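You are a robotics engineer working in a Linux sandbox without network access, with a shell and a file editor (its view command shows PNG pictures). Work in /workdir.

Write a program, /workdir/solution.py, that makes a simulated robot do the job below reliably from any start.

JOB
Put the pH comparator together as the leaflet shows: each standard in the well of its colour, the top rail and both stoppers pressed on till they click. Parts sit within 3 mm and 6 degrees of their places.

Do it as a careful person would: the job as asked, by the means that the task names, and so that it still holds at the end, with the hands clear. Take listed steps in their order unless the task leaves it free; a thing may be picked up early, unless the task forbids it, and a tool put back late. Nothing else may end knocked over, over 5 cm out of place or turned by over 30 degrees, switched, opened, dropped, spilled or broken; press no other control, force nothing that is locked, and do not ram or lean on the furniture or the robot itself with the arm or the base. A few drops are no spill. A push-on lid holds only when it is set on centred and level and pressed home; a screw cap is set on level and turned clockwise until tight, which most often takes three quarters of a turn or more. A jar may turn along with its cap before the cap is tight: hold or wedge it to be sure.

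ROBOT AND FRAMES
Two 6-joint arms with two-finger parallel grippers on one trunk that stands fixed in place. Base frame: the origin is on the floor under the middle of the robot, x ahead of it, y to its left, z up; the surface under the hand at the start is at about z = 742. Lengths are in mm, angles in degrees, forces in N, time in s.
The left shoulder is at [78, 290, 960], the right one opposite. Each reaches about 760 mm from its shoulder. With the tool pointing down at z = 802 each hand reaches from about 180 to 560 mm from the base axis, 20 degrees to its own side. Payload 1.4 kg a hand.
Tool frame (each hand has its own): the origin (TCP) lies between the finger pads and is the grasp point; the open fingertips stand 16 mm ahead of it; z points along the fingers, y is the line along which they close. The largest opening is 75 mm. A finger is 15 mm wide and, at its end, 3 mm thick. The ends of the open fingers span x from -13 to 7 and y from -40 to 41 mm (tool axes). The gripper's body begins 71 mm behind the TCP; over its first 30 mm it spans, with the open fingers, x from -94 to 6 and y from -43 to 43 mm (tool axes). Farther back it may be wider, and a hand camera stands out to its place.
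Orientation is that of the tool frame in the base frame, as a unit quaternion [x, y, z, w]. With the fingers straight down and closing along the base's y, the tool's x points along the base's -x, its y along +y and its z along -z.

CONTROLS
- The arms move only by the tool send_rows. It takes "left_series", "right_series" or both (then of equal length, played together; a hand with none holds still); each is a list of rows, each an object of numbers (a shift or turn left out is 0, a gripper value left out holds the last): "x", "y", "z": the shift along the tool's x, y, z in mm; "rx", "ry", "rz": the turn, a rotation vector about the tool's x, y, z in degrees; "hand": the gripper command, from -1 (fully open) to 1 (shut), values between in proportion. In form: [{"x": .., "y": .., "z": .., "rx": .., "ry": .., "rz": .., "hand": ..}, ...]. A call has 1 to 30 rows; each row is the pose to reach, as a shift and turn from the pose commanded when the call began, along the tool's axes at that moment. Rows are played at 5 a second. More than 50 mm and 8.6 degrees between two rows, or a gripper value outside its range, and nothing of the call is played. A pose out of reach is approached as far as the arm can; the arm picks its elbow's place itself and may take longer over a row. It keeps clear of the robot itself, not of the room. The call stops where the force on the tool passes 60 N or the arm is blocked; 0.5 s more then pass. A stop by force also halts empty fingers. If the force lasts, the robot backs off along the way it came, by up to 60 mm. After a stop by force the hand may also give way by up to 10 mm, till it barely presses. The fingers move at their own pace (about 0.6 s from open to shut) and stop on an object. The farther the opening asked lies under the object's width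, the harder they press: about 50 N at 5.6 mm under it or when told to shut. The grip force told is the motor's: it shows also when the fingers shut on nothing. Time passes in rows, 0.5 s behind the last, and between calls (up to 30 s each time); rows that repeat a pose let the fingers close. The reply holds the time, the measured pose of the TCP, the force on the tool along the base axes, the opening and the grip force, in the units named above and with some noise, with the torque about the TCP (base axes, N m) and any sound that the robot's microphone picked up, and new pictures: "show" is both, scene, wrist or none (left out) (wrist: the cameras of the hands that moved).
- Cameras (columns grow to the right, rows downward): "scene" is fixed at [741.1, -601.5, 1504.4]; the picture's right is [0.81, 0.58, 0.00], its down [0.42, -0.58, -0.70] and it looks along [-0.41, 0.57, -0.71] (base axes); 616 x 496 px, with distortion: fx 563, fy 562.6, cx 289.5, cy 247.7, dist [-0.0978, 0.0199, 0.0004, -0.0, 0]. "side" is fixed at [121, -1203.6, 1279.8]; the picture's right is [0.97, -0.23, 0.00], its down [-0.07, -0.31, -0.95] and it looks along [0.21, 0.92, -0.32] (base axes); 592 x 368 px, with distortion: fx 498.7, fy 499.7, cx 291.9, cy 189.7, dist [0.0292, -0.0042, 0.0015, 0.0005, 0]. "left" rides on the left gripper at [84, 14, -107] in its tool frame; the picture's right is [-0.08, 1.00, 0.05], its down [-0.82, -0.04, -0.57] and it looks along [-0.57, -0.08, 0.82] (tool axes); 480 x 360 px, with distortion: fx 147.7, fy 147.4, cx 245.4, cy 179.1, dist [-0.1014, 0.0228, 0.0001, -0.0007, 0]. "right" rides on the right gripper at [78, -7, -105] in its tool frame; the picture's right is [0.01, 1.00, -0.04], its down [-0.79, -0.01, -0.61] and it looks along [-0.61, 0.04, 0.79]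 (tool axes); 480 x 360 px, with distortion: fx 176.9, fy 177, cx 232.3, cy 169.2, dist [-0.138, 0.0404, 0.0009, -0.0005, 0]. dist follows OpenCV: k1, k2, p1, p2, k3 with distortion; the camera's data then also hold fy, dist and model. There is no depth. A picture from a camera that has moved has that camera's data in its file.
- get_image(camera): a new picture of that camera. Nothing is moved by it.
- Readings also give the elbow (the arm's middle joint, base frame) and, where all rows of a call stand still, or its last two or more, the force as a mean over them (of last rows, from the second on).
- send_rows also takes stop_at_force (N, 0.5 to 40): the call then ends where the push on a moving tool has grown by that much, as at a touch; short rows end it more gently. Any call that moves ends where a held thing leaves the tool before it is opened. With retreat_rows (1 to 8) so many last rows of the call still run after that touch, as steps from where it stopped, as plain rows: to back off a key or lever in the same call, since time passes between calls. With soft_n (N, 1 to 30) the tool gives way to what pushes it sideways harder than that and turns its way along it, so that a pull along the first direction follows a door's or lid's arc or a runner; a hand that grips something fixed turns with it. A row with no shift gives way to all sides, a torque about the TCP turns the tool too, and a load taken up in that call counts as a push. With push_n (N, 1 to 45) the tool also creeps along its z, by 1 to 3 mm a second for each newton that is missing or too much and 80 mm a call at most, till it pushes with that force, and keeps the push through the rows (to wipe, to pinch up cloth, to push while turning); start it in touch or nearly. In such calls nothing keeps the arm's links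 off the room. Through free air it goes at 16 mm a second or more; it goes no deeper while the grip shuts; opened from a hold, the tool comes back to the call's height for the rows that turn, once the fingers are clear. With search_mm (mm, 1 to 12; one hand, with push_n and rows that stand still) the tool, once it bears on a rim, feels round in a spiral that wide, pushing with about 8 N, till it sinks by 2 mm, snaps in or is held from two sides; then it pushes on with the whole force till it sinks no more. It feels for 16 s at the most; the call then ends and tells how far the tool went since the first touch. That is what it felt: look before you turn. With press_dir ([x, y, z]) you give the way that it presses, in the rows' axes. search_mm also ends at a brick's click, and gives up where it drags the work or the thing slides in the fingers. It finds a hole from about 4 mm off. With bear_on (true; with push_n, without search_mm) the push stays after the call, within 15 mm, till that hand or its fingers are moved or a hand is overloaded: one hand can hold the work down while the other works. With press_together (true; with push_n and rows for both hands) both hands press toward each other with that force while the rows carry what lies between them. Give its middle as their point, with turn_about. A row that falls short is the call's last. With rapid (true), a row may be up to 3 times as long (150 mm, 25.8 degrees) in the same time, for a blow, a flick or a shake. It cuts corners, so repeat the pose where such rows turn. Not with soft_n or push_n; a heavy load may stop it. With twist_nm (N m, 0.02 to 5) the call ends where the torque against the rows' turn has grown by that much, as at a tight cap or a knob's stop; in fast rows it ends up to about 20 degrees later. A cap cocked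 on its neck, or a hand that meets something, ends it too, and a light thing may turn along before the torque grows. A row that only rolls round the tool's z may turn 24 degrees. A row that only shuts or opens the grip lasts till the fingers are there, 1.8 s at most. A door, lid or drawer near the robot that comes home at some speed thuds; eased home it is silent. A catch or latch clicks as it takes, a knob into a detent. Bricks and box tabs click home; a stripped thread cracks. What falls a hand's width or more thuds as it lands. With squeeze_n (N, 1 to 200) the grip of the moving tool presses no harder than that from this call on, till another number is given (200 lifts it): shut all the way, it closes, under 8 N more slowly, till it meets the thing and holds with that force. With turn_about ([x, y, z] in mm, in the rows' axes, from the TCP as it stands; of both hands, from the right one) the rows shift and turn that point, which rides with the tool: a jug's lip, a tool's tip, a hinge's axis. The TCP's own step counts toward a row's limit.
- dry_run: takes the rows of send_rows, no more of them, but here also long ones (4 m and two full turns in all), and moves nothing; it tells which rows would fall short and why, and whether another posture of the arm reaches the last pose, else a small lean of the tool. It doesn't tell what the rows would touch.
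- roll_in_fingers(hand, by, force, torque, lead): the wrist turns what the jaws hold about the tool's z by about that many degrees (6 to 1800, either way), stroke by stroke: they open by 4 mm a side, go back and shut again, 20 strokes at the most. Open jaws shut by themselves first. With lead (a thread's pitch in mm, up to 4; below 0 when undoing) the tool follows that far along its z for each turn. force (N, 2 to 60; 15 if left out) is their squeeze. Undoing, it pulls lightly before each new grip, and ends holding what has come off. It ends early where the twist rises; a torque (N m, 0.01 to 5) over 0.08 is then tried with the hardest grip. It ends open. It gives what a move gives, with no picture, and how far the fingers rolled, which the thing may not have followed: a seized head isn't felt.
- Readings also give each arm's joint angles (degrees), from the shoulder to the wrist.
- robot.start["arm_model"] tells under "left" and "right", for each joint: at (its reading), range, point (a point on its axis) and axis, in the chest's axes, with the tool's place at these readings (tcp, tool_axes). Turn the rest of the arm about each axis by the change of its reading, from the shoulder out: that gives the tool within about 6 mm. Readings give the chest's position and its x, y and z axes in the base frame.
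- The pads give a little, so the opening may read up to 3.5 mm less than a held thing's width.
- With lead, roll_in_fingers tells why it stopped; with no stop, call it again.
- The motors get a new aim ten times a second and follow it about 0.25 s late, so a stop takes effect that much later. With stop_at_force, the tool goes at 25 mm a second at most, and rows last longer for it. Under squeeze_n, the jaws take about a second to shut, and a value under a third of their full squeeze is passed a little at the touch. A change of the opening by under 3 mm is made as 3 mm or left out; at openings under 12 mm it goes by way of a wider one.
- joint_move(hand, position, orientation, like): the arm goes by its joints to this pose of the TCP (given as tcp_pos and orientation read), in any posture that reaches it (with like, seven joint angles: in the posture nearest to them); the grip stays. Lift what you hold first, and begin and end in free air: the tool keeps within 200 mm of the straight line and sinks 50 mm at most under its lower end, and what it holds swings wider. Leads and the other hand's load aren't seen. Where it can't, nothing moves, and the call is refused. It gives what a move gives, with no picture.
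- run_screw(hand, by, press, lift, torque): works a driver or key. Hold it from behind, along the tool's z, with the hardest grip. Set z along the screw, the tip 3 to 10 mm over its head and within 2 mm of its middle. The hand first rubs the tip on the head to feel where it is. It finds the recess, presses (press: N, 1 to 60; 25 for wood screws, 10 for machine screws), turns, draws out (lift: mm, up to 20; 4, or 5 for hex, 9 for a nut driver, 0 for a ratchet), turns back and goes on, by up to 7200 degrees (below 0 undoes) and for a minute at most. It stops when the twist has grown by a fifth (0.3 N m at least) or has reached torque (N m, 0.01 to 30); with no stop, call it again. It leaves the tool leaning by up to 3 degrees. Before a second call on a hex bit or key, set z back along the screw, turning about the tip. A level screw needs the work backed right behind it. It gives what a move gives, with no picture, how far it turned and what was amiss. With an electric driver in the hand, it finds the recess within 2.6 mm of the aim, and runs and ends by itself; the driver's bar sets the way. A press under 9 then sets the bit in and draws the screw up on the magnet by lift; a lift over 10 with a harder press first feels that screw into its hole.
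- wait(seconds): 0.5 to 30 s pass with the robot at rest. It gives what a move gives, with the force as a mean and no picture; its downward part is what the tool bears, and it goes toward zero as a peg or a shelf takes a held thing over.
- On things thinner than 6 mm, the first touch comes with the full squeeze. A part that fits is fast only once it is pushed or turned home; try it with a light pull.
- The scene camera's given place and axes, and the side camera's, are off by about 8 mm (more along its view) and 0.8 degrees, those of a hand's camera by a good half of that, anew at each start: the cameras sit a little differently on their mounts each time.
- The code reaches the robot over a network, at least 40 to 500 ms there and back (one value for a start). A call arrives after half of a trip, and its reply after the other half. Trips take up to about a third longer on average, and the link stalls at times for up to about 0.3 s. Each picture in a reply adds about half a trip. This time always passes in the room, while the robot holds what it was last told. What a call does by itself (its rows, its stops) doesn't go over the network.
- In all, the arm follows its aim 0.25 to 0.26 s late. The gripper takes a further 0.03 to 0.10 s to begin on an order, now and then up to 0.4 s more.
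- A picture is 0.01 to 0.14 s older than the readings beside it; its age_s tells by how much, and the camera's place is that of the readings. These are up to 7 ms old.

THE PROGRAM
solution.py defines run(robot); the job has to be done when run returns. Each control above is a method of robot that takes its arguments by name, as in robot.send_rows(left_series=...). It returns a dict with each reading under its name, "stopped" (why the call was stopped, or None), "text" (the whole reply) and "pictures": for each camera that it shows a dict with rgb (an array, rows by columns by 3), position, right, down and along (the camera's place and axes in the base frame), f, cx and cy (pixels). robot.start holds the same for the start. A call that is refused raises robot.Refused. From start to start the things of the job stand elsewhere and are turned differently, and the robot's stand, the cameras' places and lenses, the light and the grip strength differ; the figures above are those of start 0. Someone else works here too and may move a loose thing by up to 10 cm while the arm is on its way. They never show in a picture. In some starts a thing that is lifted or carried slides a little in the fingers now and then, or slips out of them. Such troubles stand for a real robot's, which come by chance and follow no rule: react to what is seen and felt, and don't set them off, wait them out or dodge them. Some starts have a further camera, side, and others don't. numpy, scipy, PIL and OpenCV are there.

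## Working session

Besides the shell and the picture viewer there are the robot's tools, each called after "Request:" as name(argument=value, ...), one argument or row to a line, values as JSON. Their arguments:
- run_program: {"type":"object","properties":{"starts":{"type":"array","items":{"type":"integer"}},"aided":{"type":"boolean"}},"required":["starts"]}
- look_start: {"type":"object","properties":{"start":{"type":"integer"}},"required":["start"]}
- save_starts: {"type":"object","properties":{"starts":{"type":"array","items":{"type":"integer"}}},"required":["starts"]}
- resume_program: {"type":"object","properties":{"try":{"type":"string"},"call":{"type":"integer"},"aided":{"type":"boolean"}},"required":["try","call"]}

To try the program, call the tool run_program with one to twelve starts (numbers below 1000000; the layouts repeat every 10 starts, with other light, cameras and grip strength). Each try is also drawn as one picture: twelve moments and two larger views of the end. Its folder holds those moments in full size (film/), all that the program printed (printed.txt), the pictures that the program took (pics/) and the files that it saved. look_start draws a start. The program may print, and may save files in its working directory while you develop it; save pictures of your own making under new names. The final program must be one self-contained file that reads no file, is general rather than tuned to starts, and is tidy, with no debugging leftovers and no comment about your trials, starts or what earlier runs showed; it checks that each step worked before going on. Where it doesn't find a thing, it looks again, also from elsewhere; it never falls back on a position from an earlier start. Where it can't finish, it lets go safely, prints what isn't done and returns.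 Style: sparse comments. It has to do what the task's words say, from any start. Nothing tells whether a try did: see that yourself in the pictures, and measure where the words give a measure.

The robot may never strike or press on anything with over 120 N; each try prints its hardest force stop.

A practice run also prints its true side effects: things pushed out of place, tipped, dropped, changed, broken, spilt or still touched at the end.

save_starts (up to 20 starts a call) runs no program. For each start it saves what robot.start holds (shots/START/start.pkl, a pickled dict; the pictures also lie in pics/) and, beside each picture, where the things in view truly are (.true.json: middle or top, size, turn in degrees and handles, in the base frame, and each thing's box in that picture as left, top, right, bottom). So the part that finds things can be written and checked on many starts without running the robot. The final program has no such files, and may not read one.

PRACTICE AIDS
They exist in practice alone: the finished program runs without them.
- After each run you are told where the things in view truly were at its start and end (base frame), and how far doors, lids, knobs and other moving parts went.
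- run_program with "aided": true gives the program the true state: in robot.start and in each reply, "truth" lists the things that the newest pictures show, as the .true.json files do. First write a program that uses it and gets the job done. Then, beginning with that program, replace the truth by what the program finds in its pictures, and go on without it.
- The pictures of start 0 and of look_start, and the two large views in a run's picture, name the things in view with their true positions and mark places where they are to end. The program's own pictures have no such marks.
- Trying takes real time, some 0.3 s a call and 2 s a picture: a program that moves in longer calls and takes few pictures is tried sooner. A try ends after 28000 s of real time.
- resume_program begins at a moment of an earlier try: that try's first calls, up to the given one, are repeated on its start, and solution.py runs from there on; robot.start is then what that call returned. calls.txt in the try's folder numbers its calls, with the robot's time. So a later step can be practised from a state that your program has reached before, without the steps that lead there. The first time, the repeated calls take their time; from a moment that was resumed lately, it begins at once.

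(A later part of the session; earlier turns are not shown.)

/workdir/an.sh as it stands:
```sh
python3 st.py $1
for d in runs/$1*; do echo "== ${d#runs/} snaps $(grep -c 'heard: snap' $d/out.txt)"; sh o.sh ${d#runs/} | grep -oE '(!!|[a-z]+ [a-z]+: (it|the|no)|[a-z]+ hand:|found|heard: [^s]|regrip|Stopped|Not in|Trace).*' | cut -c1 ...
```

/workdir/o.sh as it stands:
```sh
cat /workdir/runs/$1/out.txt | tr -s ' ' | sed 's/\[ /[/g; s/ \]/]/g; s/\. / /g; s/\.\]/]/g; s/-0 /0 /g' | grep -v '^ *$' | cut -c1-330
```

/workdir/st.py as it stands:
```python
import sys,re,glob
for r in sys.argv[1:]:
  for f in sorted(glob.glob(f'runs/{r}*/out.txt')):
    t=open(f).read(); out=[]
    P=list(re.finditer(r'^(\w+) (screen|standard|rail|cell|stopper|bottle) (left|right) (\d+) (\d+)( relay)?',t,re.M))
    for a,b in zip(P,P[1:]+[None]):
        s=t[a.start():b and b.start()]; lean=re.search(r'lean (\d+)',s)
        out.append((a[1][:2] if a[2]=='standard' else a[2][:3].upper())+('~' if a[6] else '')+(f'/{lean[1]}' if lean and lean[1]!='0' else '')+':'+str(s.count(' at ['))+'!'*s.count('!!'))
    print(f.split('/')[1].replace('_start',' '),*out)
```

Request:
run_program(
  starts=[153,163,113,141,151,142,152,132,145,149,159,155],
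)

```text
start 153: the program ran to its end; ended at 1749 s after 589 calls; force stops 0; side effects: none; picture: runs/050_start153/film.png
truly, at the start (base frame, mm): green standard middle [438.0, 276.0, 782.0], turned 120.0 degrees; purple standard middle [562.0, 246.0, 782.0], turned -86.0 degrees; orange standard middle [558.0, 306.0, 782.0], turned -140.0 degrees; blue standard middle [604.0, 336.0, 782.0], turned 45.0 degrees; red standard middle [486.0, 323.0, 782.0], turned -20.0 degrees; teal standard middle [496.0, 266.0, 782.0], turned -31.0 degrees; yellow standard middle [451.0, 239.0, 782.0], turned 77.0 degrees; opal screen middle [490.0, -255.0, 781.0], turned 107.0 degrees; comparator cell middle [543.0, -324.0, 777.0], turned 74.0 degrees; comparator cell middle [440.0, -342.0, 770.0], turned 47.0 degrees; indicator bottle middle [630.0, -398.0, 773.0], turned 150.0 degrees; top rail middle [502.0, 215.0, 760.0], turned 6.0 degrees; cell stopper middle [526.0, -164.0, 762.0], turned 165.0 degrees; cell stopper middle [425.0, -122.0, 755.0], turned -49.0 degrees; brown work board middle [583.0, 11.0, 758.0], turned -86.0 degrees; comparator block middle [607.0, 12.0, 786.0], turned -86.0 degrees
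truly, at the end (base frame, mm): green standard middle [603.0, 11.0, 789.0], turned 126.0 degrees; purple standard middle [620.0, -76.0, 789.0], turned -118.0 degrees; orange standard middle [592.0, 69.0, 789.0], turned -144.0 degrees; blue standard middle [614.0, -47.0, 789.0], turned 56.0 degrees; red standard middle [586.0, 98.0, 789.0], turned -12.0 degrees; teal standard middle [609.0, -18.0, 789.0], turned -34.0 degrees; yellow standard middle [597.0, 40.0, 789.0], turned 84.0 degrees; opal screen middle [618.0, 13.0, 788.0], turned 101.0 degrees; comparator cell middle [561.0, 18.0, 785.0], turned 108.0 degrees; comparator cell middle [550.0, 76.0, 785.0], turned 105.0 degrees; indicator bottle middle [577.0, -62.0, 787.0], turned 173.0 degrees; top rail middle [603.0, 11.0, 821.0], turned -79.0 degrees; cell stopper middle [561.0, 18.0, 811.0], turned -166.0 degrees; cell stopper middle [550.0, 76.0, 811.0], turned -61.0 degrees
DONE cpu 301 pics 144

start 163: the program ran to its end; ended at 1440 s after 584 calls; force stops 0; side effects: none; picture: runs/050_start163/film.png
truly, at the start (base frame, mm): green standard middle [438.0, 276.0, 782.0], turned 120.0 degrees; purple standard middle [562.0, 246.0, 782.0], turned -86.0 degrees; orange standard middle [558.0, 306.0, 782.0], turned -140.0 degrees; blue standard middle [604.0, 336.0, 782.0], turned 45.0 degrees; red standard middle [486.0, 323.0, 782.0], turned -20.0 degrees; teal standard middle [496.0, 266.0, 782.0], turned -31.0 degrees; yellow standard middle [451.0, 239.0, 782.0], turned 77.0 degrees; opal screen middle [490.0, -255.0, 781.0], turned 107.0 degrees; comparator cell middle [543.0, -324.0, 777.0], turned 74.0 degrees; comparator cell middle [440.0, -342.0, 770.0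], turned 47.0 degrees; indicator bottle middle [630.0, -398.0, 773.0], turned 150.0 degrees; top rail middle [502.0, 215.0, 760.0], turned 6.0 degrees; cell stopper middle [526.0, -164.0, 762.0], turned 165.0 degrees; cell stopper middle [425.0, -122.0, 755.0], turned -49.0 degrees; brown work board middle [583.0, 11.0, 758.0], turned -86.0 degrees; comparator block middle [607.0, 12.0, 786.0], turned -86.0 degrees
truly, at the end (base frame, mm): green standard middle [604.0, 8.0, 789.0], turned 134.0 degrees; purple standard middle [620.0, -79.0, 789.0], turned -133.0 degrees; orange standard middle [593.0, 66.0, 789.0], turned -134.0 degrees; blue standard middle [615.0, -51.0, 789.0], turned 44.0 degrees; red standard middle [588.0, 96.0, 789.0], turned -3.0 degrees; teal standard middle [609.0, -21.0, 789.0], turned -34.0 degrees; yellow standard middle [598.0, 37.0, 789.0], turned 94.0 degrees; opal screen middle [618.0, 10.0, 788.0], turned 101.0 degrees; comparator cell middle [561.0, 15.0, 785.0], turned 111.0 degrees; comparator cell middle [551.0, 73.0, 785.0], turned 104.0 degrees; indicator bottle middle [577.0, -65.0, 787.0], turned 176.0 degrees; top rail middle [603.0, 8.0, 821.0], turned -79.0 degrees; cell stopper middle [561.0, 15.0, 811.0], turned -168.0 degrees; cell stopper middle [551.0, 73.0, 811.0], turned -62.0 degrees
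DONE cpu 139 pics 115

start 113: the program ran to its end; ended at 1478 s after 606 calls; force stops 0; side effects: none; picture: runs/050_start113/film.png
truly, at the start (base frame, mm): green standard middle [438.0, 276.0, 782.0], turned 120.0 degrees; purple standard middle [562.0, 246.0, 782.0], turned -86.0 degrees; orange standard middle [558.0, 306.0, 782.0], turned -140.0 degrees; blue standard middle [604.0, 336.0, 782.0], turned 45.0 degrees; red standard middle [486.0, 323.0, 782.0], turned -20.0 degrees; teal standard middle [496.0, 266.0, 782.0], turned -31.0 degrees; yellow standard middle [451.0, 239.0, 782.0], turned 77.0 degrees; opal screen middle [490.0, -255.0, 781.0], turned 107.0 degrees; comparator cell middle [543.0, -324.0, 777.0], turned 74.0 degrees; comparator cell middle [440.0, -342.0, 770.0], turned 47.0 degrees; indicator bottle middle [630.0, -398.0, 773.0], turned 150.0 degrees; top rail middle [501.0, 215.0, 760.0], turned 6.0 degrees; cell stopper middle [526.0, -164.0, 762.0], turned 165.0 degrees; cell stopper middle [425.0, -122.0, 755.0], turned -49.0 degrees
truly, at the end (base frame, mm): green standard middle [609.0, 4.0, 789.0], turned 118.0 degrees; purple standard middle [628.0, -83.0, 789.0], turned -107.0 degrees; orange standard middle [595.0, 62.0, 789.0], turned -142.0 degrees; blue standard middle [622.0, -54.0, 789.0], turned 44.0 degrees; red standard middle [589.0, 91.0, 789.0], turned -17.0 degrees; teal standard middle [615.0, -25.0, 789.0], turned -31.0 degrees; yellow standard middle [602.0, 33.0, 789.0], turned 86.0 degrees; opal screen middle [623.0, 6.0, 788.0], turned 103.0 degrees; comparator cell middle [567.0, 10.0, 785.0], turned 117.0 degrees; comparator cell middle [553.0, 67.0, 785.0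], turned 98.0 degrees; indicator bottle middle [584.0, -70.0, 787.0], turned 179.0 degrees; top rail middle [608.0, 4.0, 821.0], turned -77.0 degrees; cell stopper middle [567.0, 10.0, 811.0], turned -165.0 degrees; cell stopper middle [553.0, 67.0, 811.0], turned -69.0 degrees
DONE cpu 130 pics 114

start 141: the program ran to its end; ended at 1306 s after 521 calls; force stops 0; side effects: none; picture: runs/050_start141/film.png
truly, at the start (base frame, mm): green standard middle [527.0, 326.0, 770.0], turned -56.0 degrees; purple standard middle [563.0, 368.0, 770.0], turned 59.0 degrees; orange standard middle [464.0, 378.0, 770.0], turned 34.0 degrees; blue standard middle [519.0, 386.0, 770.0], turned -36.0 degrees; red standard middle [416.0, 311.0, 770.0], turned -153.0 degrees; teal standard middle [383.0, 365.0, 770.0], turned 88.0 degrees; yellow standard middle [472.0, 318.0, 770.0], turned -47.0 degrees; opal screen middle [482.0, -166.0, 769.0], turned 98.0 degrees; comparator cell middle [452.0, -141.0, 765.0], turned 152.0 degrees; comparator cell middle [546.0, -194.0, 765.0], turned 168.0 degrees; indicator bottle middle [604.0, -293.0, 761.0], turned 162.0 degrees; top rail middle [419.0, 170.0, 751.0], turned 108.0 degrees; cell stopper middle [674.0, -158.0, 750.0], turned -10.0 degrees; cell stopper middle [544.0, -299.0, 743.0], turned -167.0 degrees
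truly, at the end (base frame, mm): green standard middle [586.0, 95.0, 777.0], turned -40.0 degrees; purple standard middle [607.0, 8.0, 777.0], turned 66.0 degrees; orange standard middle [571.0, 152.0, 777.0], turned 40.0 degrees; blue standard middle [600.0, 37.0, 777.0], turned -30.0 degrees; red standard middle [564.0, 181.0, 777.0], turned -127.0 degrees; teal standard middle [593.0, 65.0, 777.0], turned 65.0 degrees; yellow standard middle [578.0, 123.0, 777.0], turned -30.0 degrees; opal screen middle [600.0, 98.0, 776.0], turned 104.0 degrees; comparator cell middle [528.0, 157.0, 773.0], turned -169.0 degrees; comparator cell middle [543.0, 99.0, 773.0], turned -155.0 degrees; indicator bottle middle [563.0, 20.0, 775.0], turned -161.0 degrees; top rail middle [585.0, 95.0, 809.0], turned 104.0 degrees; cell stopper middle [543.0, 99.0, 799.0], turned 39.0 degrees; cell stopper middle [528.0, 157.0, 799.0], turned -121.0 degrees
DONE cpu 154 pics 109

start 151: the program ran to its end; ended at 3924 s after 1425 calls; force stops 0; side effects: none; picture: runs/050_start151/film.png
truly, at the start (base frame, mm): green standard middle [527.0, 326.0, 770.0], turned -56.0 degrees; purple standard middle [563.0, 368.0, 770.0], turned 59.0 degrees; orange standard middle [464.0, 378.0, 770.0], turned 34.0 degrees; blue standard middle [519.0, 386.0, 770.0], turned -36.0 degrees; red standard middle [416.0, 311.0, 770.0], turned -153.0 degrees; teal standard middle [383.0, 365.0, 770.0], turned 88.0 degrees; yellow standard middle [472.0, 318.0, 770.0], turned -47.0 degrees; opal screen middle [482.0, -166.0, 769.0], turned 98.0 degrees; comparator cell middle [452.0, -141.0, 765.0], turned 152.0 degrees; comparator cell middle [546.0, -194.0, 765.0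], turned 168.0 degrees; indicator bottle middle [604.0, -293.0, 761.0], turned 162.0 degrees; top rail middle [419.0, 170.0, 751.0], turned 108.0 degrees; cell stopper middle [674.0, -158.0, 750.0], turned -10.0 degrees; cell stopper middle [544.0, -299.0, 743.0], turned -167.0 degrees
truly, at the end (base frame, mm): green standard middle [587.0, 93.0, 777.0], turned -40.0 degrees; purple standard middle [608.0, 7.0, 777.0], turned 64.0 degrees; orange standard middle [573.0, 151.0, 777.0], turned 41.0 degrees; blue standard middle [601.0, 36.0, 777.0], turned -30.0 degrees; red standard middle [566.0, 180.0, 777.0], turned -127.0 degrees; teal standard middle [594.0, 65.0, 777.0], turned 64.0 degrees; yellow standard middle [580.0, 122.0, 777.0], turned -31.0 degrees; opal screen middle [601.0, 97.0, 776.0], turned 104.0 degrees; comparator cell middle [545.0, 99.0, 773.0], turned 180.0 degrees; comparator cell middle [530.0, 157.0, 773.0], turned -167.0 degrees; indicator bottle middle [564.0, 19.0, 775.0], turned -162.0 degrees; top rail middle [587.0, 94.0, 809.0], turned 104.0 degrees; cell stopper middle [545.0, 99.0, 799.0], turned 15.0 degrees; cell stopper middle [530.0, 157.0, 799.0], turned -145.0 degrees
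DONE cpu 1253 pics 468

start 142: the program ran to its end; ended at 1303 s after 518 calls; force stops 0; side effects: none; picture: runs/050_start142/film.png
truly, at the start (base frame, mm): green standard middle [553.0, 108.0, 766.0], turned 160.0 degrees; purple standard middle [452.0, 87.0, 766.0], turned 24.0 degrees; orange standard middle [503.0, 59.0, 766.0], turned -43.0 degrees; blue standard middle [510.0, 146.0, 766.0], turned -131.0 degrees; red standard middle [566.0, 144.0, 766.0], turned 142.0 degrees; teal standard middle [464.0, 126.0, 766.0], turned 79.0 degrees; yellow standard middle [608.0, 164.0, 766.0], turned -37.0 degrees; opal screen middle [436.0, -396.0, 766.0], turned 88.0 degrees; comparator cell middle [465.0, -494.0, 762.0], turned 161.0 degrees; comparator cell middle [416.0, -218.0, 762.0], turned -73.0 degrees; indicator bottle middle [550.0, -542.0, 757.0], turned 23.0 degrees; top rail middle [453.0, -158.0, 751.0], turned 88.0 degrees; cell stopper middle [537.0, -327.0, 747.0], turned -16.0 degrees; cell stopper middle [486.0, -244.0, 747.0], turned 77.0 degrees
truly, at the end (base frame, mm): green standard middle [586.0, -158.0, 774.0], turned 124.0 degrees; purple standard middle [573.0, -247.0, 774.0], turned -42.0 degrees; orange standard middle [594.0, -99.0, 774.0], turned -89.0 degrees; blue standard middle [577.0, -217.0, 774.0], turned 174.0 degrees; red standard middle [598.0, -69.0, 774.0], turned 158.0 degrees; teal standard middle [581.0, -188.0, 774.0], turned 22.0 degrees; yellow standard middle [590.0, -129.0, 774.0], turned -63.0 degrees; opal screen middle [601.0, -160.0, 773.0], turned -98.0 degrees; comparator cell middle [556.0, -79.0, 769.0], turned -156.0 degrees; comparator cell middle [547.0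, -138.0, 769.0], turned -79.0 degrees; indicator bottle middle [537.0, -219.0, 772.0], turned 47.0 degrees; top rail middle [586.0, -158.0, 806.0], turned -98.0 degrees; cell stopper middle [547.0, -138.0, 796.0], turned 98.0 degrees; cell stopper middle [556.0, -79.0, 796.0], turned 112.0 degrees
DONE cpu 144 pics 105

start 152: the program ran to its end; ended at 1666 s after 563 calls; force stops 0; side effects: none; picture: runs/050_start152/film.png
truly, at the start (base frame, mm): green standard middle [553.0, 108.0, 766.0], turned 160.0 degrees; purple standard middle [452.0, 87.0, 766.0], turned 24.0 degrees; orange standard middle [503.0, 59.0, 766.0], turned -43.0 degrees; blue standard middle [510.0, 146.0, 766.0], turned -131.0 degrees; red standard middle [566.0, 144.0, 766.0], turned 142.0 degrees; teal standard middle [464.0, 126.0, 766.0], turned 78.0 degrees; yellow standard middle [608.0, 164.0, 766.0], turned -37.0 degrees; opal screen middle [436.0, -396.0, 766.0], turned 88.0 degrees; comparator cell middle [465.0, -494.0, 762.0], turned 161.0 degrees; comparator cell middle [416.0, -218.0, 762.0], turned -73.0 degrees; indicator bottle middle [550.0, -542.0, 757.0], turned 23.0 degrees; top rail middle [453.0, -158.0, 751.0], turned 88.0 degrees; cell stopper middle [537.0, -327.0, 747.0], turned -16.0 degrees; cell stopper middle [486.0, -244.0, 747.0], turned 77.0 degrees
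truly, at the end (base frame, mm): green standard middle [577.0, -115.0, 774.0], turned 113.0 degrees; purple standard middle [563.0, -204.0, 774.0], turned -33.0 degrees; orange standard middle [586.0, -56.0, 774.0], turned -90.0 degrees; blue standard middle [568.0, -174.0, 774.0], turned 173.0 degrees; red standard middle [591.0, -27.0, 774.0], turned 156.0 degrees; teal standard middle [572.0, -145.0, 774.0], turned 21.0 degrees; yellow standard middle [582.0, -86.0, 774.0], turned -43.0 degrees; opal screen middle [592.0, -117.0, 773.0], turned -99.0 degrees; comparator cell middle [549.0, -36.0, 769.0], turned -157.0 degrees; comparator cell middle [539.0, -94.0, 769.0], turned -70.0 degrees; indicator bottle middle [527.0, -176.0, 772.0], turned 56.0 degrees; top rail middle [577.0, -116.0, 806.0], turned -99.0 degrees; cell stopper middle [539.0, -94.0, 796.0], turned 98.0 degrees; cell stopper middle [549.0, -36.0, 796.0], turned 60.0 degrees
DONE cpu 159 pics 108

start 132: the program ran to its end; ended at 1522 s after 537 calls; force stops 0; side effects: none; picture: runs/050_start132/film.png
truly, at the start (base frame, mm): green standard middle [553.0, 108.0, 766.0], turned 160.0 degrees; purple standard middle [452.0, 87.0, 766.0], turned 24.0 degrees; orange standard middle [503.0, 59.0, 766.0], turned -43.0 degrees; blue standard middle [510.0, 146.0, 766.0], turned -131.0 degrees; red standard middle [566.0, 144.0, 766.0], turned 142.0 degrees; teal standard middle [464.0, 126.0, 766.0], turned 79.0 degrees; yellow standard middle [608.0, 164.0, 766.0], turned -37.0 degrees; opal screen middle [436.0, -396.0, 766.0], turned 88.0 degrees; comparator cell middle [465.0, -494.0, 762.0], turned 161.0 degrees; comparator cell middle [416.0, -218.0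, 762.0], turned -73.0 degrees; indicator bottle middle [550.0, -542.0, 757.0], turned 23.0 degrees; top rail middle [453.0, -158.0, 751.0], turned 88.0 degrees; cell stopper middle [537.0, -327.0, 747.0], turned -16.0 degrees; cell stopper middle [486.0, -244.0, 747.0], turned 77.0 degrees; brown work board middle [561.0, -155.0, 742.0], turned -92.0 degrees
truly, at the end (base frame, mm): green standard middle [583.0, -116.0, 774.0], turned 113.0 degrees; purple standard middle [569.0, -204.0, 774.0], turned -33.0 degrees; orange standard middle [592.0, -56.0, 774.0], turned -90.0 degrees; blue standard middle [573.0, -175.0, 774.0], turned 173.0 degrees; red standard middle [597.0, -27.0, 774.0], turned 156.0 degrees; teal standard middle [578.0, -145.0, 774.0], turned 22.0 degrees; yellow standard middle [587.0, -87.0, 774.0], turned -64.0 degrees; opal screen middle [598.0, -117.0, 773.0], turned -99.0 degrees; comparator cell middle [545.0, -95.0, 769.0], turned -156.0 degrees; comparator cell middle [554.0, -36.0, 769.0], turned -60.0 degrees; indicator bottle middle [533.0, -176.0, 772.0], turned 56.0 degrees; top rail middle [582.0, -116.0, 806.0], turned -99.0 degrees; cell stopper middle [545.0, -95.0, 796.0], turned 99.0 degrees; cell stopper middle [554.0, -36.0, 796.0], turned 120.0 degrees
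DONE cpu 147 pics 111

start 145: the program ran to its end; ended at 1447 s after 508 calls; force stops 0; side effects: none; picture: runs/050_start145/film.png
truly, at the start (base frame, mm): green standard middle [335.0, 217.0, 783.0], turned 12.0 degrees; purple standard middle [400.0, 162.0, 783.0], turned -66.0 degrees; orange standard middle [457.0, 169.0, 783.0], turned -68.0 degrees; blue standard middle [463.0, 211.0, 783.0], turned -41.0 degrees; red standard middle [401.0, 203.0, 783.0], turned -50.0 degrees; teal standard middle [342.0, 155.0, 783.0], turned -113.0 degrees; yellow standard middle [507.0, 238.0, 783.0], turned 179.0 degrees; opal screen middle [404.0, -339.0, 782.0], turned 97.0 degrees; comparator cell middle [352.0, -188.0, 778.0], turned -4.0 degrees; comparator cell middle [509.0, -337.0, 778.0], turned 38.0 degrees; indicator bottle middle [513.0, -471.0, 773.0], turned -177.0 degrees; top rail middle [398.0, -69.0, 766.0], turned 97.0 degrees; cell stopper middle [430.0, -306.0, 762.0], turned -54.0 degrees; cell stopper middle [536.0, -245.0, 762.0], turned 114.0 degrees
truly, at the end (base frame, mm): green standard middle [520.0, -76.0, 790.0], turned -42.0 degrees; purple standard middle [524.0, -168.0, 790.0], turned -121.0 degrees; orange standard middle [517.0, -15.0, 790.0], turned -52.0 degrees; blue standard middle [523.0, -138.0, 790.0], turned -86.0 degrees; red standard middle [515.0, 17.0, 790.0], turned -25.0 degrees; teal standard middle [521.0, -106.0, 790.0], turned -167.0 degrees; yellow standard middle [518.0, -46.0, 790.0], turned 175.0 degrees; opal screen middle [536.0, -75.0, 789.0], turned -87.0 degrees; comparator cell middle [476.0, -1.0, 785.0], turned -18.0 degrees; comparator cell middle [478.0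, -62.0, 785.0], turned 64.0 degrees; indicator bottle middle [482.0, -147.0, 788.0], turned -152.0 degrees; top rail middle [520.0, -76.0, 823.0], turned -87.0 degrees; cell stopper middle [478.0, -62.0, 812.0], turned -28.0 degrees; cell stopper middle [476.0, -1.0, 812.0], turned 49.0 degrees
DONE cpu 186 pics 111

start 149: the program ran to its end; ended at 1452 s after 513 calls; force stops 0; side effects: none; picture: runs/050_start149/film.png
truly, at the start (base frame, mm): green standard middle [478.0, 34.0, 772.0], turned -117.0 degrees; purple standard middle [596.0, 16.0, 772.0], turned -5.0 degrees; orange standard middle [537.0, 25.0, 772.0], turned -94.0 degrees; blue standard middle [463.0, 88.0, 772.0], turned 154.0 degrees; red standard middle [603.0, 107.0, 772.0], turned 154.0 degrees; teal standard middle [665.0, 70.0, 772.0], turned -161.0 degrees; yellow standard middle [547.0, 89.0, 772.0], turned 173.0 degrees; opal screen middle [397.0, -474.0, 771.0], turned 81.0 degrees; comparator cell middle [465.0, -402.0, 767.0], turned -130.0 degrees; comparator cell middle [384.0, -369.0, 767.0], turned -36.0 degrees; indicator bottle middle [458.0, -519.0, 770.0], turned -126.0 degrees; top rail middle [447.0, -191.0, 755.0], turned 76.0 degrees; cell stopper middle [392.0, -250.0, 751.0], turned -67.0 degrees; cell stopper middle [438.0, -483.0, 751.0], turned -135.0 degrees; brown work board middle [561.0, -236.0, 746.0], turned -99.0 degrees; comparator block middle [586.0, -240.0, 777.0], turned -99.0 degrees
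truly, at the end (base frame, mm): green standard middle [590.0, -233.0, 780.0], turned -159.0 degrees; purple standard middle [589.0, -329.0, 780.0], turned -47.0 degrees; orange standard middle [591.0, -169.0, 780.0], turned -126.0 degrees; blue standard middle [589.0, -297.0, 780.0], turned 112.0 degrees; red standard middle [592.0, -138.0, 780.0], turned 123.0 degrees; teal standard middle [590.0, -265.0, 780.0], turned 147.0 degrees; yellow standard middle [591.0, -201.0, 780.0], turned 141.0 degrees; opal screen middle [606.0, -233.0, 779.0], turned -91.0 degrees; comparator cell middle [549.0, -217.0, 775.0], turned -112.0 degrees; comparator cell middle [549.0, -153.0, 775.0], turned 2.0 degrees; indicator bottle middle [547.0, -305.0, 778.0], turned -87.0 degrees; top rail middle [591.0, -234.0, 814.0], turned 89.0 degrees; cell stopper middle [549.0, -153.0, 803.0], turned -27.0 degrees; cell stopper middle [549.0, -217.0, 803.0], turned -78.0 degrees
DONE cpu 165 pics 114

start 159: the program ran to its end; ended at 1550 s after 587 calls; force stops 0; side effects: none; picture: runs/050_start159/film.png
truly, at the start (base frame, mm): green standard middle [478.0, 34.0, 772.0], turned -117.0 degrees; purple standard middle [596.0, 16.0, 772.0], turned -5.0 degrees; orange standard middle [537.0, 25.0, 772.0], turned -94.0 degrees; blue standard middle [463.0, 88.0, 772.0], turned 154.0 degrees; red standard middle [603.0, 107.0, 772.0], turned 154.0 degrees; teal standard middle [665.0, 70.0, 772.0], turned -161.0 degrees; yellow standard middle [547.0, 89.0, 772.0], turned 173.0 degrees; opal screen middle [397.0, -474.0, 771.0], turned 81.0 degrees; comparator cell middle [465.0, -402.0, 767.0], turned -130.0 degrees; comparator cell middle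 [384.0, -369.0, 767.0], turned -36.0 degrees; indicator bottle middle [458.0, -519.0, 770.0], turned -126.0 degrees; top rail middle [447.0, -191.0, 755.0], turned 76.0 degrees; cell stopper middle [392.0, -250.0, 751.0], turned -67.0 degrees; cell stopper middle [438.0, -483.0, 751.0], turned -135.0 degrees; brown work board middle [561.0, -236.0, 746.0], turned -99.0 degrees; comparator block middle [586.0, -240.0, 777.0], turned -99.0 degrees
truly, at the end (base frame, mm): green standard middle [585.0, -242.0, 780.0], turned -169.0 degrees; purple standard middle [566.0, -336.0, 780.0], turned -47.0 degrees; orange standard middle [598.0, -180.0, 780.0], turned -136.0 degrees; blue standard middle [573.0, -304.0, 780.0], turned 102.0 degrees; red standard middle [603.0, -148.0, 780.0], turned 112.0 degrees; teal standard middle [579.0, -273.0, 780.0], turned 156.0 degrees; yellow standard middle [591.0, -211.0, 780.0], turned 121.0 degrees; opal screen middle [601.0, -245.0, 779.0], turned -101.0 degrees; comparator cell middle [546.0, -218.0, 775.0], turned -121.0 degrees; comparator cell middle [559.0, -155.0, 775.0], turned 13.0 degrees; indicator bottle middle [529.0, -304.0, 778.0], turned -99.0 degrees; top rail middle [585.0, -242.0, 814.0], turned 79.0 degrees; cell stopper middle [559.0, -155.0, 803.0], turned -28.0 degrees; cell stopper middle [546.0, -218.0, 803.0], turned -77.0 degrees; comparator block middle [569.0, -239.0, 777.0], turned -101.0 degrees
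DONE cpu 183 pics 118

start 155: the program ran to its end; ended at 1423 s after 561 calls; force stops 0; side effects: none; picture: runs/050_start155/film.png
truly, at the start (base frame, mm): green standard middle [335.0, 217.0, 783.0], turned 12.0 degrees; purple standard middle [400.0, 162.0, 783.0], turned -66.0 degrees; orange standard middle [457.0, 169.0, 783.0], turned -68.0 degrees; blue standard middle [463.0, 211.0, 783.0], turned -41.0 degrees; red standard middle [401.0, 203.0, 783.0], turned -50.0 degrees; teal standard middle [342.0, 155.0, 783.0], turned -113.0 degrees; yellow standard middle [507.0, 238.0, 783.0], turned 179.0 degrees; opal screen middle [404.0, -339.0, 782.0], turned 97.0 degrees; comparator cell middle [352.0, -188.0, 778.0], turned -4.0 degrees; comparator cell middle [509.0, -337.0, 778.0], turned 38.0 degrees; indicator bottle middle [513.0, -471.0, 773.0], turned -177.0 degrees; top rail middle [398.0, -69.0, 766.0], turned 97.0 degrees; cell stopper middle [430.0, -306.0, 762.0], turned -54.0 degrees; cell stopper middle [536.0, -245.0, 762.0], turned 114.0 degrees; brown work board middle [492.0, -74.0, 758.0], turned -83.0 degrees; comparator block middle [517.0, -71.0, 787.0], turned -83.0 degrees
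truly, at the end (base frame, mm): green standard middle [507.0, -74.0, 790.0], turned -43.0 degrees; purple standard middle [510.0, -166.0, 790.0], turned -122.0 degrees; orange standard middle [505.0, -12.0, 790.0], turned -54.0 degrees; blue standard middle [509.0, -136.0, 790.0], turned -37.0 degrees; red standard middle [504.0, 19.0, 790.0], turned -32.0 degrees; teal standard middle [508.0, -104.0, 790.0], turned -167.0 degrees; yellow standard middle [506.0, -44.0, 790.0], turned -173.0 degrees; opal screen middle [523.0, -73.0, 789.0], turned -88.0 degrees; comparator cell middle [463.0, 1.0, 785.0], turned 12.0 degrees; comparator cell middle [466.0, -60.0, 785.0], turned 63.0 degrees; indicator bottle middle [467.0, -144.0, 788.0], turned -152.0 degrees; top rail middle [507.0, -74.0, 823.0], turned 92.0 degrees; cell stopper middle [463.0, 1.0, 812.0], turned -10.0 degrees; cell stopper middle [466.0, -60.0, 812.0], turned 48.0 degrees
DONE cpu 138 pics 112
```

```bash
cd /workdir; cp -r src dev/src_ctx10a; sh an.sh 050 | cut -c1-220 | head -90; for s in 152 132 142; do echo == $s; sh o.sh 050_start$s | head -12 | cut -c1-200; done
```

```text
050 113 SCR:1 pu:1 bl:1 te:2 gr:2 ye:6 or:1 re:2 RAI/3:4 CEL:1 CEL:1 STO:1 STO:1 BOT:1
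050 132 SCR:1 pu:2 bl:2 te:1 gr:2 ye:2 or:1 re:1 RAI:2 CEL:2 CEL:1 STO:1 STO:1 BOT:1
050 141 SCR:1 pu:1 bl:1 te:1 gr:1 ye:1 or:1 re:1 RAI/3:1 CEL:1 CEL:1 STO:0 STO:1 STO:1 BOT:1
050 142 SCR:1 pu:1 bl:1 te:2 gr:1 ye:1 or:1 re:1 RAI/3:1 CEL:1 CEL:2 STO:1 STO:1 BOT:1
050 145 SCR:1 pu:1 bl:2 te:1 gr:1 ye:2 or:1 re:1 RAI:1 CEL:1 CEL:1 STO:1 STO:1 BOT:1
050 149 SCR:1 pu:2 bl:1 te~:1 te:1 gr:1 ye:1 or:1 re:1 RAI:1 CEL:1 CEL:1 STO:1 STO:1 BOT:1
050 151 SCR:1 pu:1 bl:6 te:1 gr:1 ye:1 or:3 re:2 RAI/3:1 CEL:1 CEL~:0 CEL~:0 CEL~:0 CEL~:0 CEL~:0 CEL:1 STO:1 STO:0 STO:1 BOT:1
050 152 SCR:1 pu:1 bl:1 te:1 gr:2 ye:1 or:1 re:1 RAI:1 CEL:2 CEL:1 STO:1 STO:1 BOT:1
050 153 SCR:1 pu:1 bl:1 te:1 gr:1 ye:6 or:2 re:2 RAI/3:0! RAI~:0 RAI/18:1 CEL:1 CEL:2 STO:1 STO:1 BOT:1
050 155 SCR:1 pu:1 bl:2 te:2 gr:1 ye:2 or:1 re:2 RAI:1 CEL:4 CEL:3 STO:1 STO:1 BOT:1
050 159 SCR:1 pu:1 bl:1 te~:1 te:1 gr:1 ye:2 or:1 re:1 RAI:3 CEL:1 CEL:1 STO:1 STO:1 BOT:1
050 163 SCR:3 pu~:1 pu:1 bl:1 te:1 gr:2 ye:1 or:1 re:1 RAI/3:1 CEL:1 CEL:2 STO:1 STO:1 BOT:1
== 050_start113 snaps 3

== 050_start132 snaps 3

== 050_start141 snaps 3
 1 middle stopper: it isn't where it was| 1 found [16 -202 9] 0 0|
== 050_start142 snaps 3

== 050_start145 snaps 3

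== 050_start149 snaps 3
 1 found [-157 299 29] 0 0|
== 050_start151 snaps 3
 1 found [125 -103 2] 90 90| 48 outer cell: no hand reaches the place to press| 1 outer cell: no hand can take it from there| 1 found [-238 -536 1] 90 -90| 1 outer cell: it wasn't between the fingers| 1 found [126 -91 2]
== 050_start152 snaps 3

== 050_start153 snaps 3
 1 !! left hand: the part slipped out| 1 left hand: the part slipped out| 1 found [-114 205 9] 67 88| 1 top rail: it wasn't between the fingers| 1 found [-112 187 6] 2 -264|
== 050_start155 snaps 3

== 050_start159 snaps 3
 1 found [-157 299 29] 0 0|
== 050_start163 snaps 3
 1 found [-68 65 36] 0 0|
== 152
costs [29 28 26 23 21 99 99 99 24 20 99 99 99 99 99 33 33 34 99 99 99 99 31 31 30 29 28 99 99]
3.4 1.7 3.4 0.8 SLID right 17 -38 [-12.9 -0.3 6] [8.2 1.1 -0.4] seen [-7.5 -0.8 -2.7]
costs [25 22 20 99 99 99 99 99 20 99 99 99 99 99 99 29 30 32 99 99 99 99 26 26 24 24 99 99 99]
2.6 3.0 3.7 1.3 SLID right 17 -36 [-22.7 -0.2 3.7] [5.8 0.7 0] seen [-9.1 -0.9 -3]
costs [25 21 99 99 99 99 99 99 99 99 99 99 99 99 99 28 29 30 99 99 99 99 26 23 23 99 99 99 99]
2.5 1.4 0.3 SLID right 17 -40 [-10.9 0.8 6.3] [7.9 0.1 -0.7] seen [-15.1 -0.8 -3.3]
opal screen right 45 11 2.1 1.6 check [-0.3 0.2 -0.3] 0.54 0.66 0.7 gap 3.0 off [-0.9 -0.1 -0.4]
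 lean 0 4.0 1.7 lean 0 4.0 2.6 0.8 
 in hand [0.3 -0.5 0 0.2 -0.2 -0.3] 0.75 0.59 2.0 1.5 1.3 0.9 at [0.3 3 29.9 1.4 3.2 22.5] way -7 [0.3 2.4 19.9 1 2.5 12.7] pull [1.5 -0.4 11.1 1 -0.4 10.9] then [0.6 -0.7 0.2 -0.6 -0.7 -0.2] 18 [-4.4
 released, block [-26.6 40.7 -6.9]
 lifts [-0.4 -0.3] 0.6 0.68
costs [12 99 99 99 99 99 99 99 99 99 99 99 99 99 99 99 99 99 99 99 99 99 99 99 99 99 99 99 99]
== 132
costs [29 29 26 23 20 99 99 99 24 20 99 99 99 99 99 32 33 34 99 99 99 99 31 31 31 29 28 99 99]
1.7 1.7 2.2 1.8 0.7 SLID right 17 -38 [-20.3 -0.4 3.5] [7.3 0.3 -0.6] seen [-15 -0.7 -5.2]
costs [20 99 99 99 99 99 99 99 99 99 99 99 99 99 99 23 25 26 99 99 99 99 20 99 99 99 99 99 99]
opal screen right 45 10 1.9 check [-0.2 0 -0.1] 0.55 0.65 0.6 gap 2.8 off [-0.3 -0.4 -0.5]
 lean 0 6.7 3.7 6.0 1.3 lean 0 0.6 
 in hand [0.1 0 0.2 0.3 0.1 0.3] 0.67 0.64 1.0 at [-0.8 2.7 28.7 0.8 2.8 21.5] way -7 [-0.4 3.8 21.5 0.7 3.9 13.4] pull [0.9 0 10.7 0.6 0 10.6] then [0.2 0.3 0.2 0 0.3 -0.1] 18 [-1.6 -1.4 2.1] 
 released, block [-20.8 40.3 -7.2]
 lifts [-0.2 -0.3] 0.79 0.69
costs [13 99 99 99 99 99 99 99 99 99 99 99 99 99 99 99 99 99 99 99 99 99 99 99 99 99 99 99 99]
purple standard right 21 6 1.8 check [-0.3 -0.3 -0] 0.58 0.71 1.6 0.9 gap 13.0 off [1.5 0.2 -0.9]
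 lean 0 1.4 
 in hand [-0.3 -0.3 0 -0.4 -0.2 0.1] 0.49 0.74 1.3 1.3 0.7 at [-1.3 -0.3 20.4] then [0.3 0 18] 18 [0.2 0.1 6.7] 
== 142
costs [29 28 26 23 21 99 99 99 24 20 99 99 99 99 99 33 33 34 99 99 99 99 32 31 30 29 28 99 99]
3.5 2.5 1.3 SLID right 17 -38 [-23.6 -0.7 2.5] [7.4 0.5 -0.6] seen [-17.8 -1.4 -6.2]
costs [18 99 99 99 99 99 99 99 99 99 99 99 99 99 99 21 22 23 99 99 99 99 99 99 99 99 99 99 99]
opal screen right 39 8 1.2 check [-0.1 0 -0.1] 0.51 0.68 2.1 1.2 gap 2.7 off [-1 -0.3 0.6]
 lean 0 7.5 6.9 2.7 3.3 6.1 1.8 
 in hand [0.5 -0.3 0.4 0.2 -0.8 0.2] 0.73 0.66 4.5 1.5 1.3 at [0.4 3 30.9 0.8 3.1 22.9] way -7 [0 3.6 23 0.5 3.8 14.7] pull [1.3 1 13.6 0.2 1 12.6] then [1.4 1.2 0.8 -0.6 1.2 -0.7] 18 [1 -2.2 2.5] 
 released, block [-17.7 -0.9 -6.2]
 lifts [-1 0] 0.8 0.66
purple standard right 21 6 2.9 3.0 1.9 check [-0.3 -0.3 -0] 0.66 0.68 1.7 2.2 1.3 gap 12.9 off [0.9 0.5 -0.1]
 lean 0 1.7 
 in hand [-0.3 -0.1 0 -0.1 -0.1 0] 0.49 0.72 2.0 2.1 1.8 2.2 1.2 1.0 at [0 -0.2 22.2] then [-0.2 -0.4 13.6] 18 [-0.8 0.8 0.8] then [0.1 -0.2 -0.2] 18 [-0.5 0.4 2.4] 
 released, block [-17.6 -0.6 -6.3]
```

```bash
cd /workdir && sh o.sh 050_start151 | grep -v "in hand\|lifts\|released" | cut -c1-150 | sed -n 18,110p
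```

```text
 lean 0 2.1 2.3 2.3 
red standard left 21 6 1.0 check [-0.2 0.1 0] 0.56 0.67 1.5 0.9 gap 12.9 off [0.1 -0.9 -0.1]
 lean 0 2.5 1.1 
top rail left 27 13 0.8 check [-0.3 -0.1 0.1] 0.51 0.65 1.9 0.8 gap 17.9 off [-0.5 0.4 0.1]
 lean 3 4.5 2.7 4.4 4.5 1.5 
1.0 4 45 [-0.5 -1.4 9.5] [-18 -0.3 79.3] False
 8 68 [-1.9 1.2 10.9] [-18.8 -0.3 78.4] False
 12 92 [-4.1 0.9 14.9] [-19.6 -0.1 77.3] False
 16 114 [-2.8 0.6 19.4] [-20.3 0 76.2] False
 20 136 [-2.6 2 23] [-23.1 1.2 73.4] False
 24 153 [-1.2 0.2 26.4] [-25.2 2.2 67.1] False
 28 168 [-2.3 0.1 29.2] [-25.6 2.4 66.2] False
 32 188 [0.3 -0.4 33.8] [-26.5 2.6 65.3] False
 36 207 [-2.5 -0.6 34.1] [-26.5 2.6 65.1] False
<< 503 send_rows heard: snap >>
 40 227 [-6.9 1.8 33.3] [-26.7 2.6 64.3] True
middle cell left 33 5 2.2 2.0 check [-1 0 0] 0.52 0.7 1.9 1.6 2.6 2.1 1.5 gap 17.5 off [2.6 0 0.6]
 lean 0 2.0 
outer cell: no hand reaches the place to press
outer cell: no hand reaches the place to press
outer cell: no hand reaches the place to press
outer cell: no hand reaches the place to press
outer cell: no hand reaches the place to press
outer cell: no hand reaches the place to press
outer cell: no hand reaches the place to press
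outer cell: no hand reaches the place to press
outer cell: no hand reaches the place to press
outer cell: no hand reaches the place to press
outer cell: no hand reaches the place to press
outer cell: no hand reaches the place to press
outer cell: no hand reaches the place to press
outer cell: no hand reaches the place to press
outer cell: no hand reaches the place to press
outer cell: no hand reaches the place to press
outer cell: no hand reaches the place to press
outer cell: no hand reaches the place to press
outer cell: no hand reaches the place to press
outer cell: no hand reaches the place to press
outer cell: no hand reaches the place to press
outer cell: no hand reaches the place to press
outer cell: no hand reaches the place to press
outer cell: no hand reaches the place to press
outer cell: no hand reaches the place to press
outer cell: no hand reaches the place to press
outer cell: no hand reaches the place to press
outer cell: no hand reaches the place to press
outer cell: no hand reaches the place to press
outer cell: no hand reaches the place to press
outer cell: no hand reaches the place to press
outer cell: no hand reaches the place to press
outer cell: no hand reaches the place to press
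outer cell: no hand reaches the place to press
outer cell: no hand reaches the place to press
outer cell: no hand reaches the place to press
outer cell: no hand reaches the place to press
outer cell: no hand reaches the place to press
outer cell: no hand reaches the place to press
outer cell: no hand reaches the place to press
outer cell: no hand reaches the place to press
outer cell: no hand reaches the place to press
outer cell: no hand reaches the place to press
outer cell: no hand reaches the place to press
outer cell: no hand reaches the place to press
outer cell: no hand reaches the place to press
outer cell: no hand reaches the place to press
outer cell: no hand reaches the place to press
outer cell: no hand can take it from there
found [-238 -536 1] 90 -90
outer cell right 0 25 relay 1.4 check [-1.3 -0.8 0.1] 0.19 0 2.4 2.2 1.5 outer cell: it wasn't between the fingers
found [126 -91 2] 90 -91
outer cell: no hand reaches the place to press
outer cell: no hand reaches the place to press
outer cell: no hand reaches the place to press
outer cell: no hand reaches the place to press
outer cell: no hand reaches the place to press
outer cell: no hand reaches the place to press
outer cell: no hand reaches the place to press
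outer cell: no hand reaches the place to press
outer cell: no hand reaches the place to press
outer cell: no hand reaches the place to press
outer cell: no hand reaches the place to press
outer cell: no hand reaches the place to press
outer cell: no hand reaches the place to press
outer cell: no hand reaches the place to press
outer cell: no hand reaches the place to press
outer cell: no hand reaches the place to press
outer cell: no hand reaches the place to press
outer cell: no hand reaches the place to press
outer cell: no hand reaches the place to press
outer cell: no hand reaches the place to press
outer cell: no hand reaches the place to press
outer cell: no hand reaches the place to press
outer cell: no hand reaches the place to press
```

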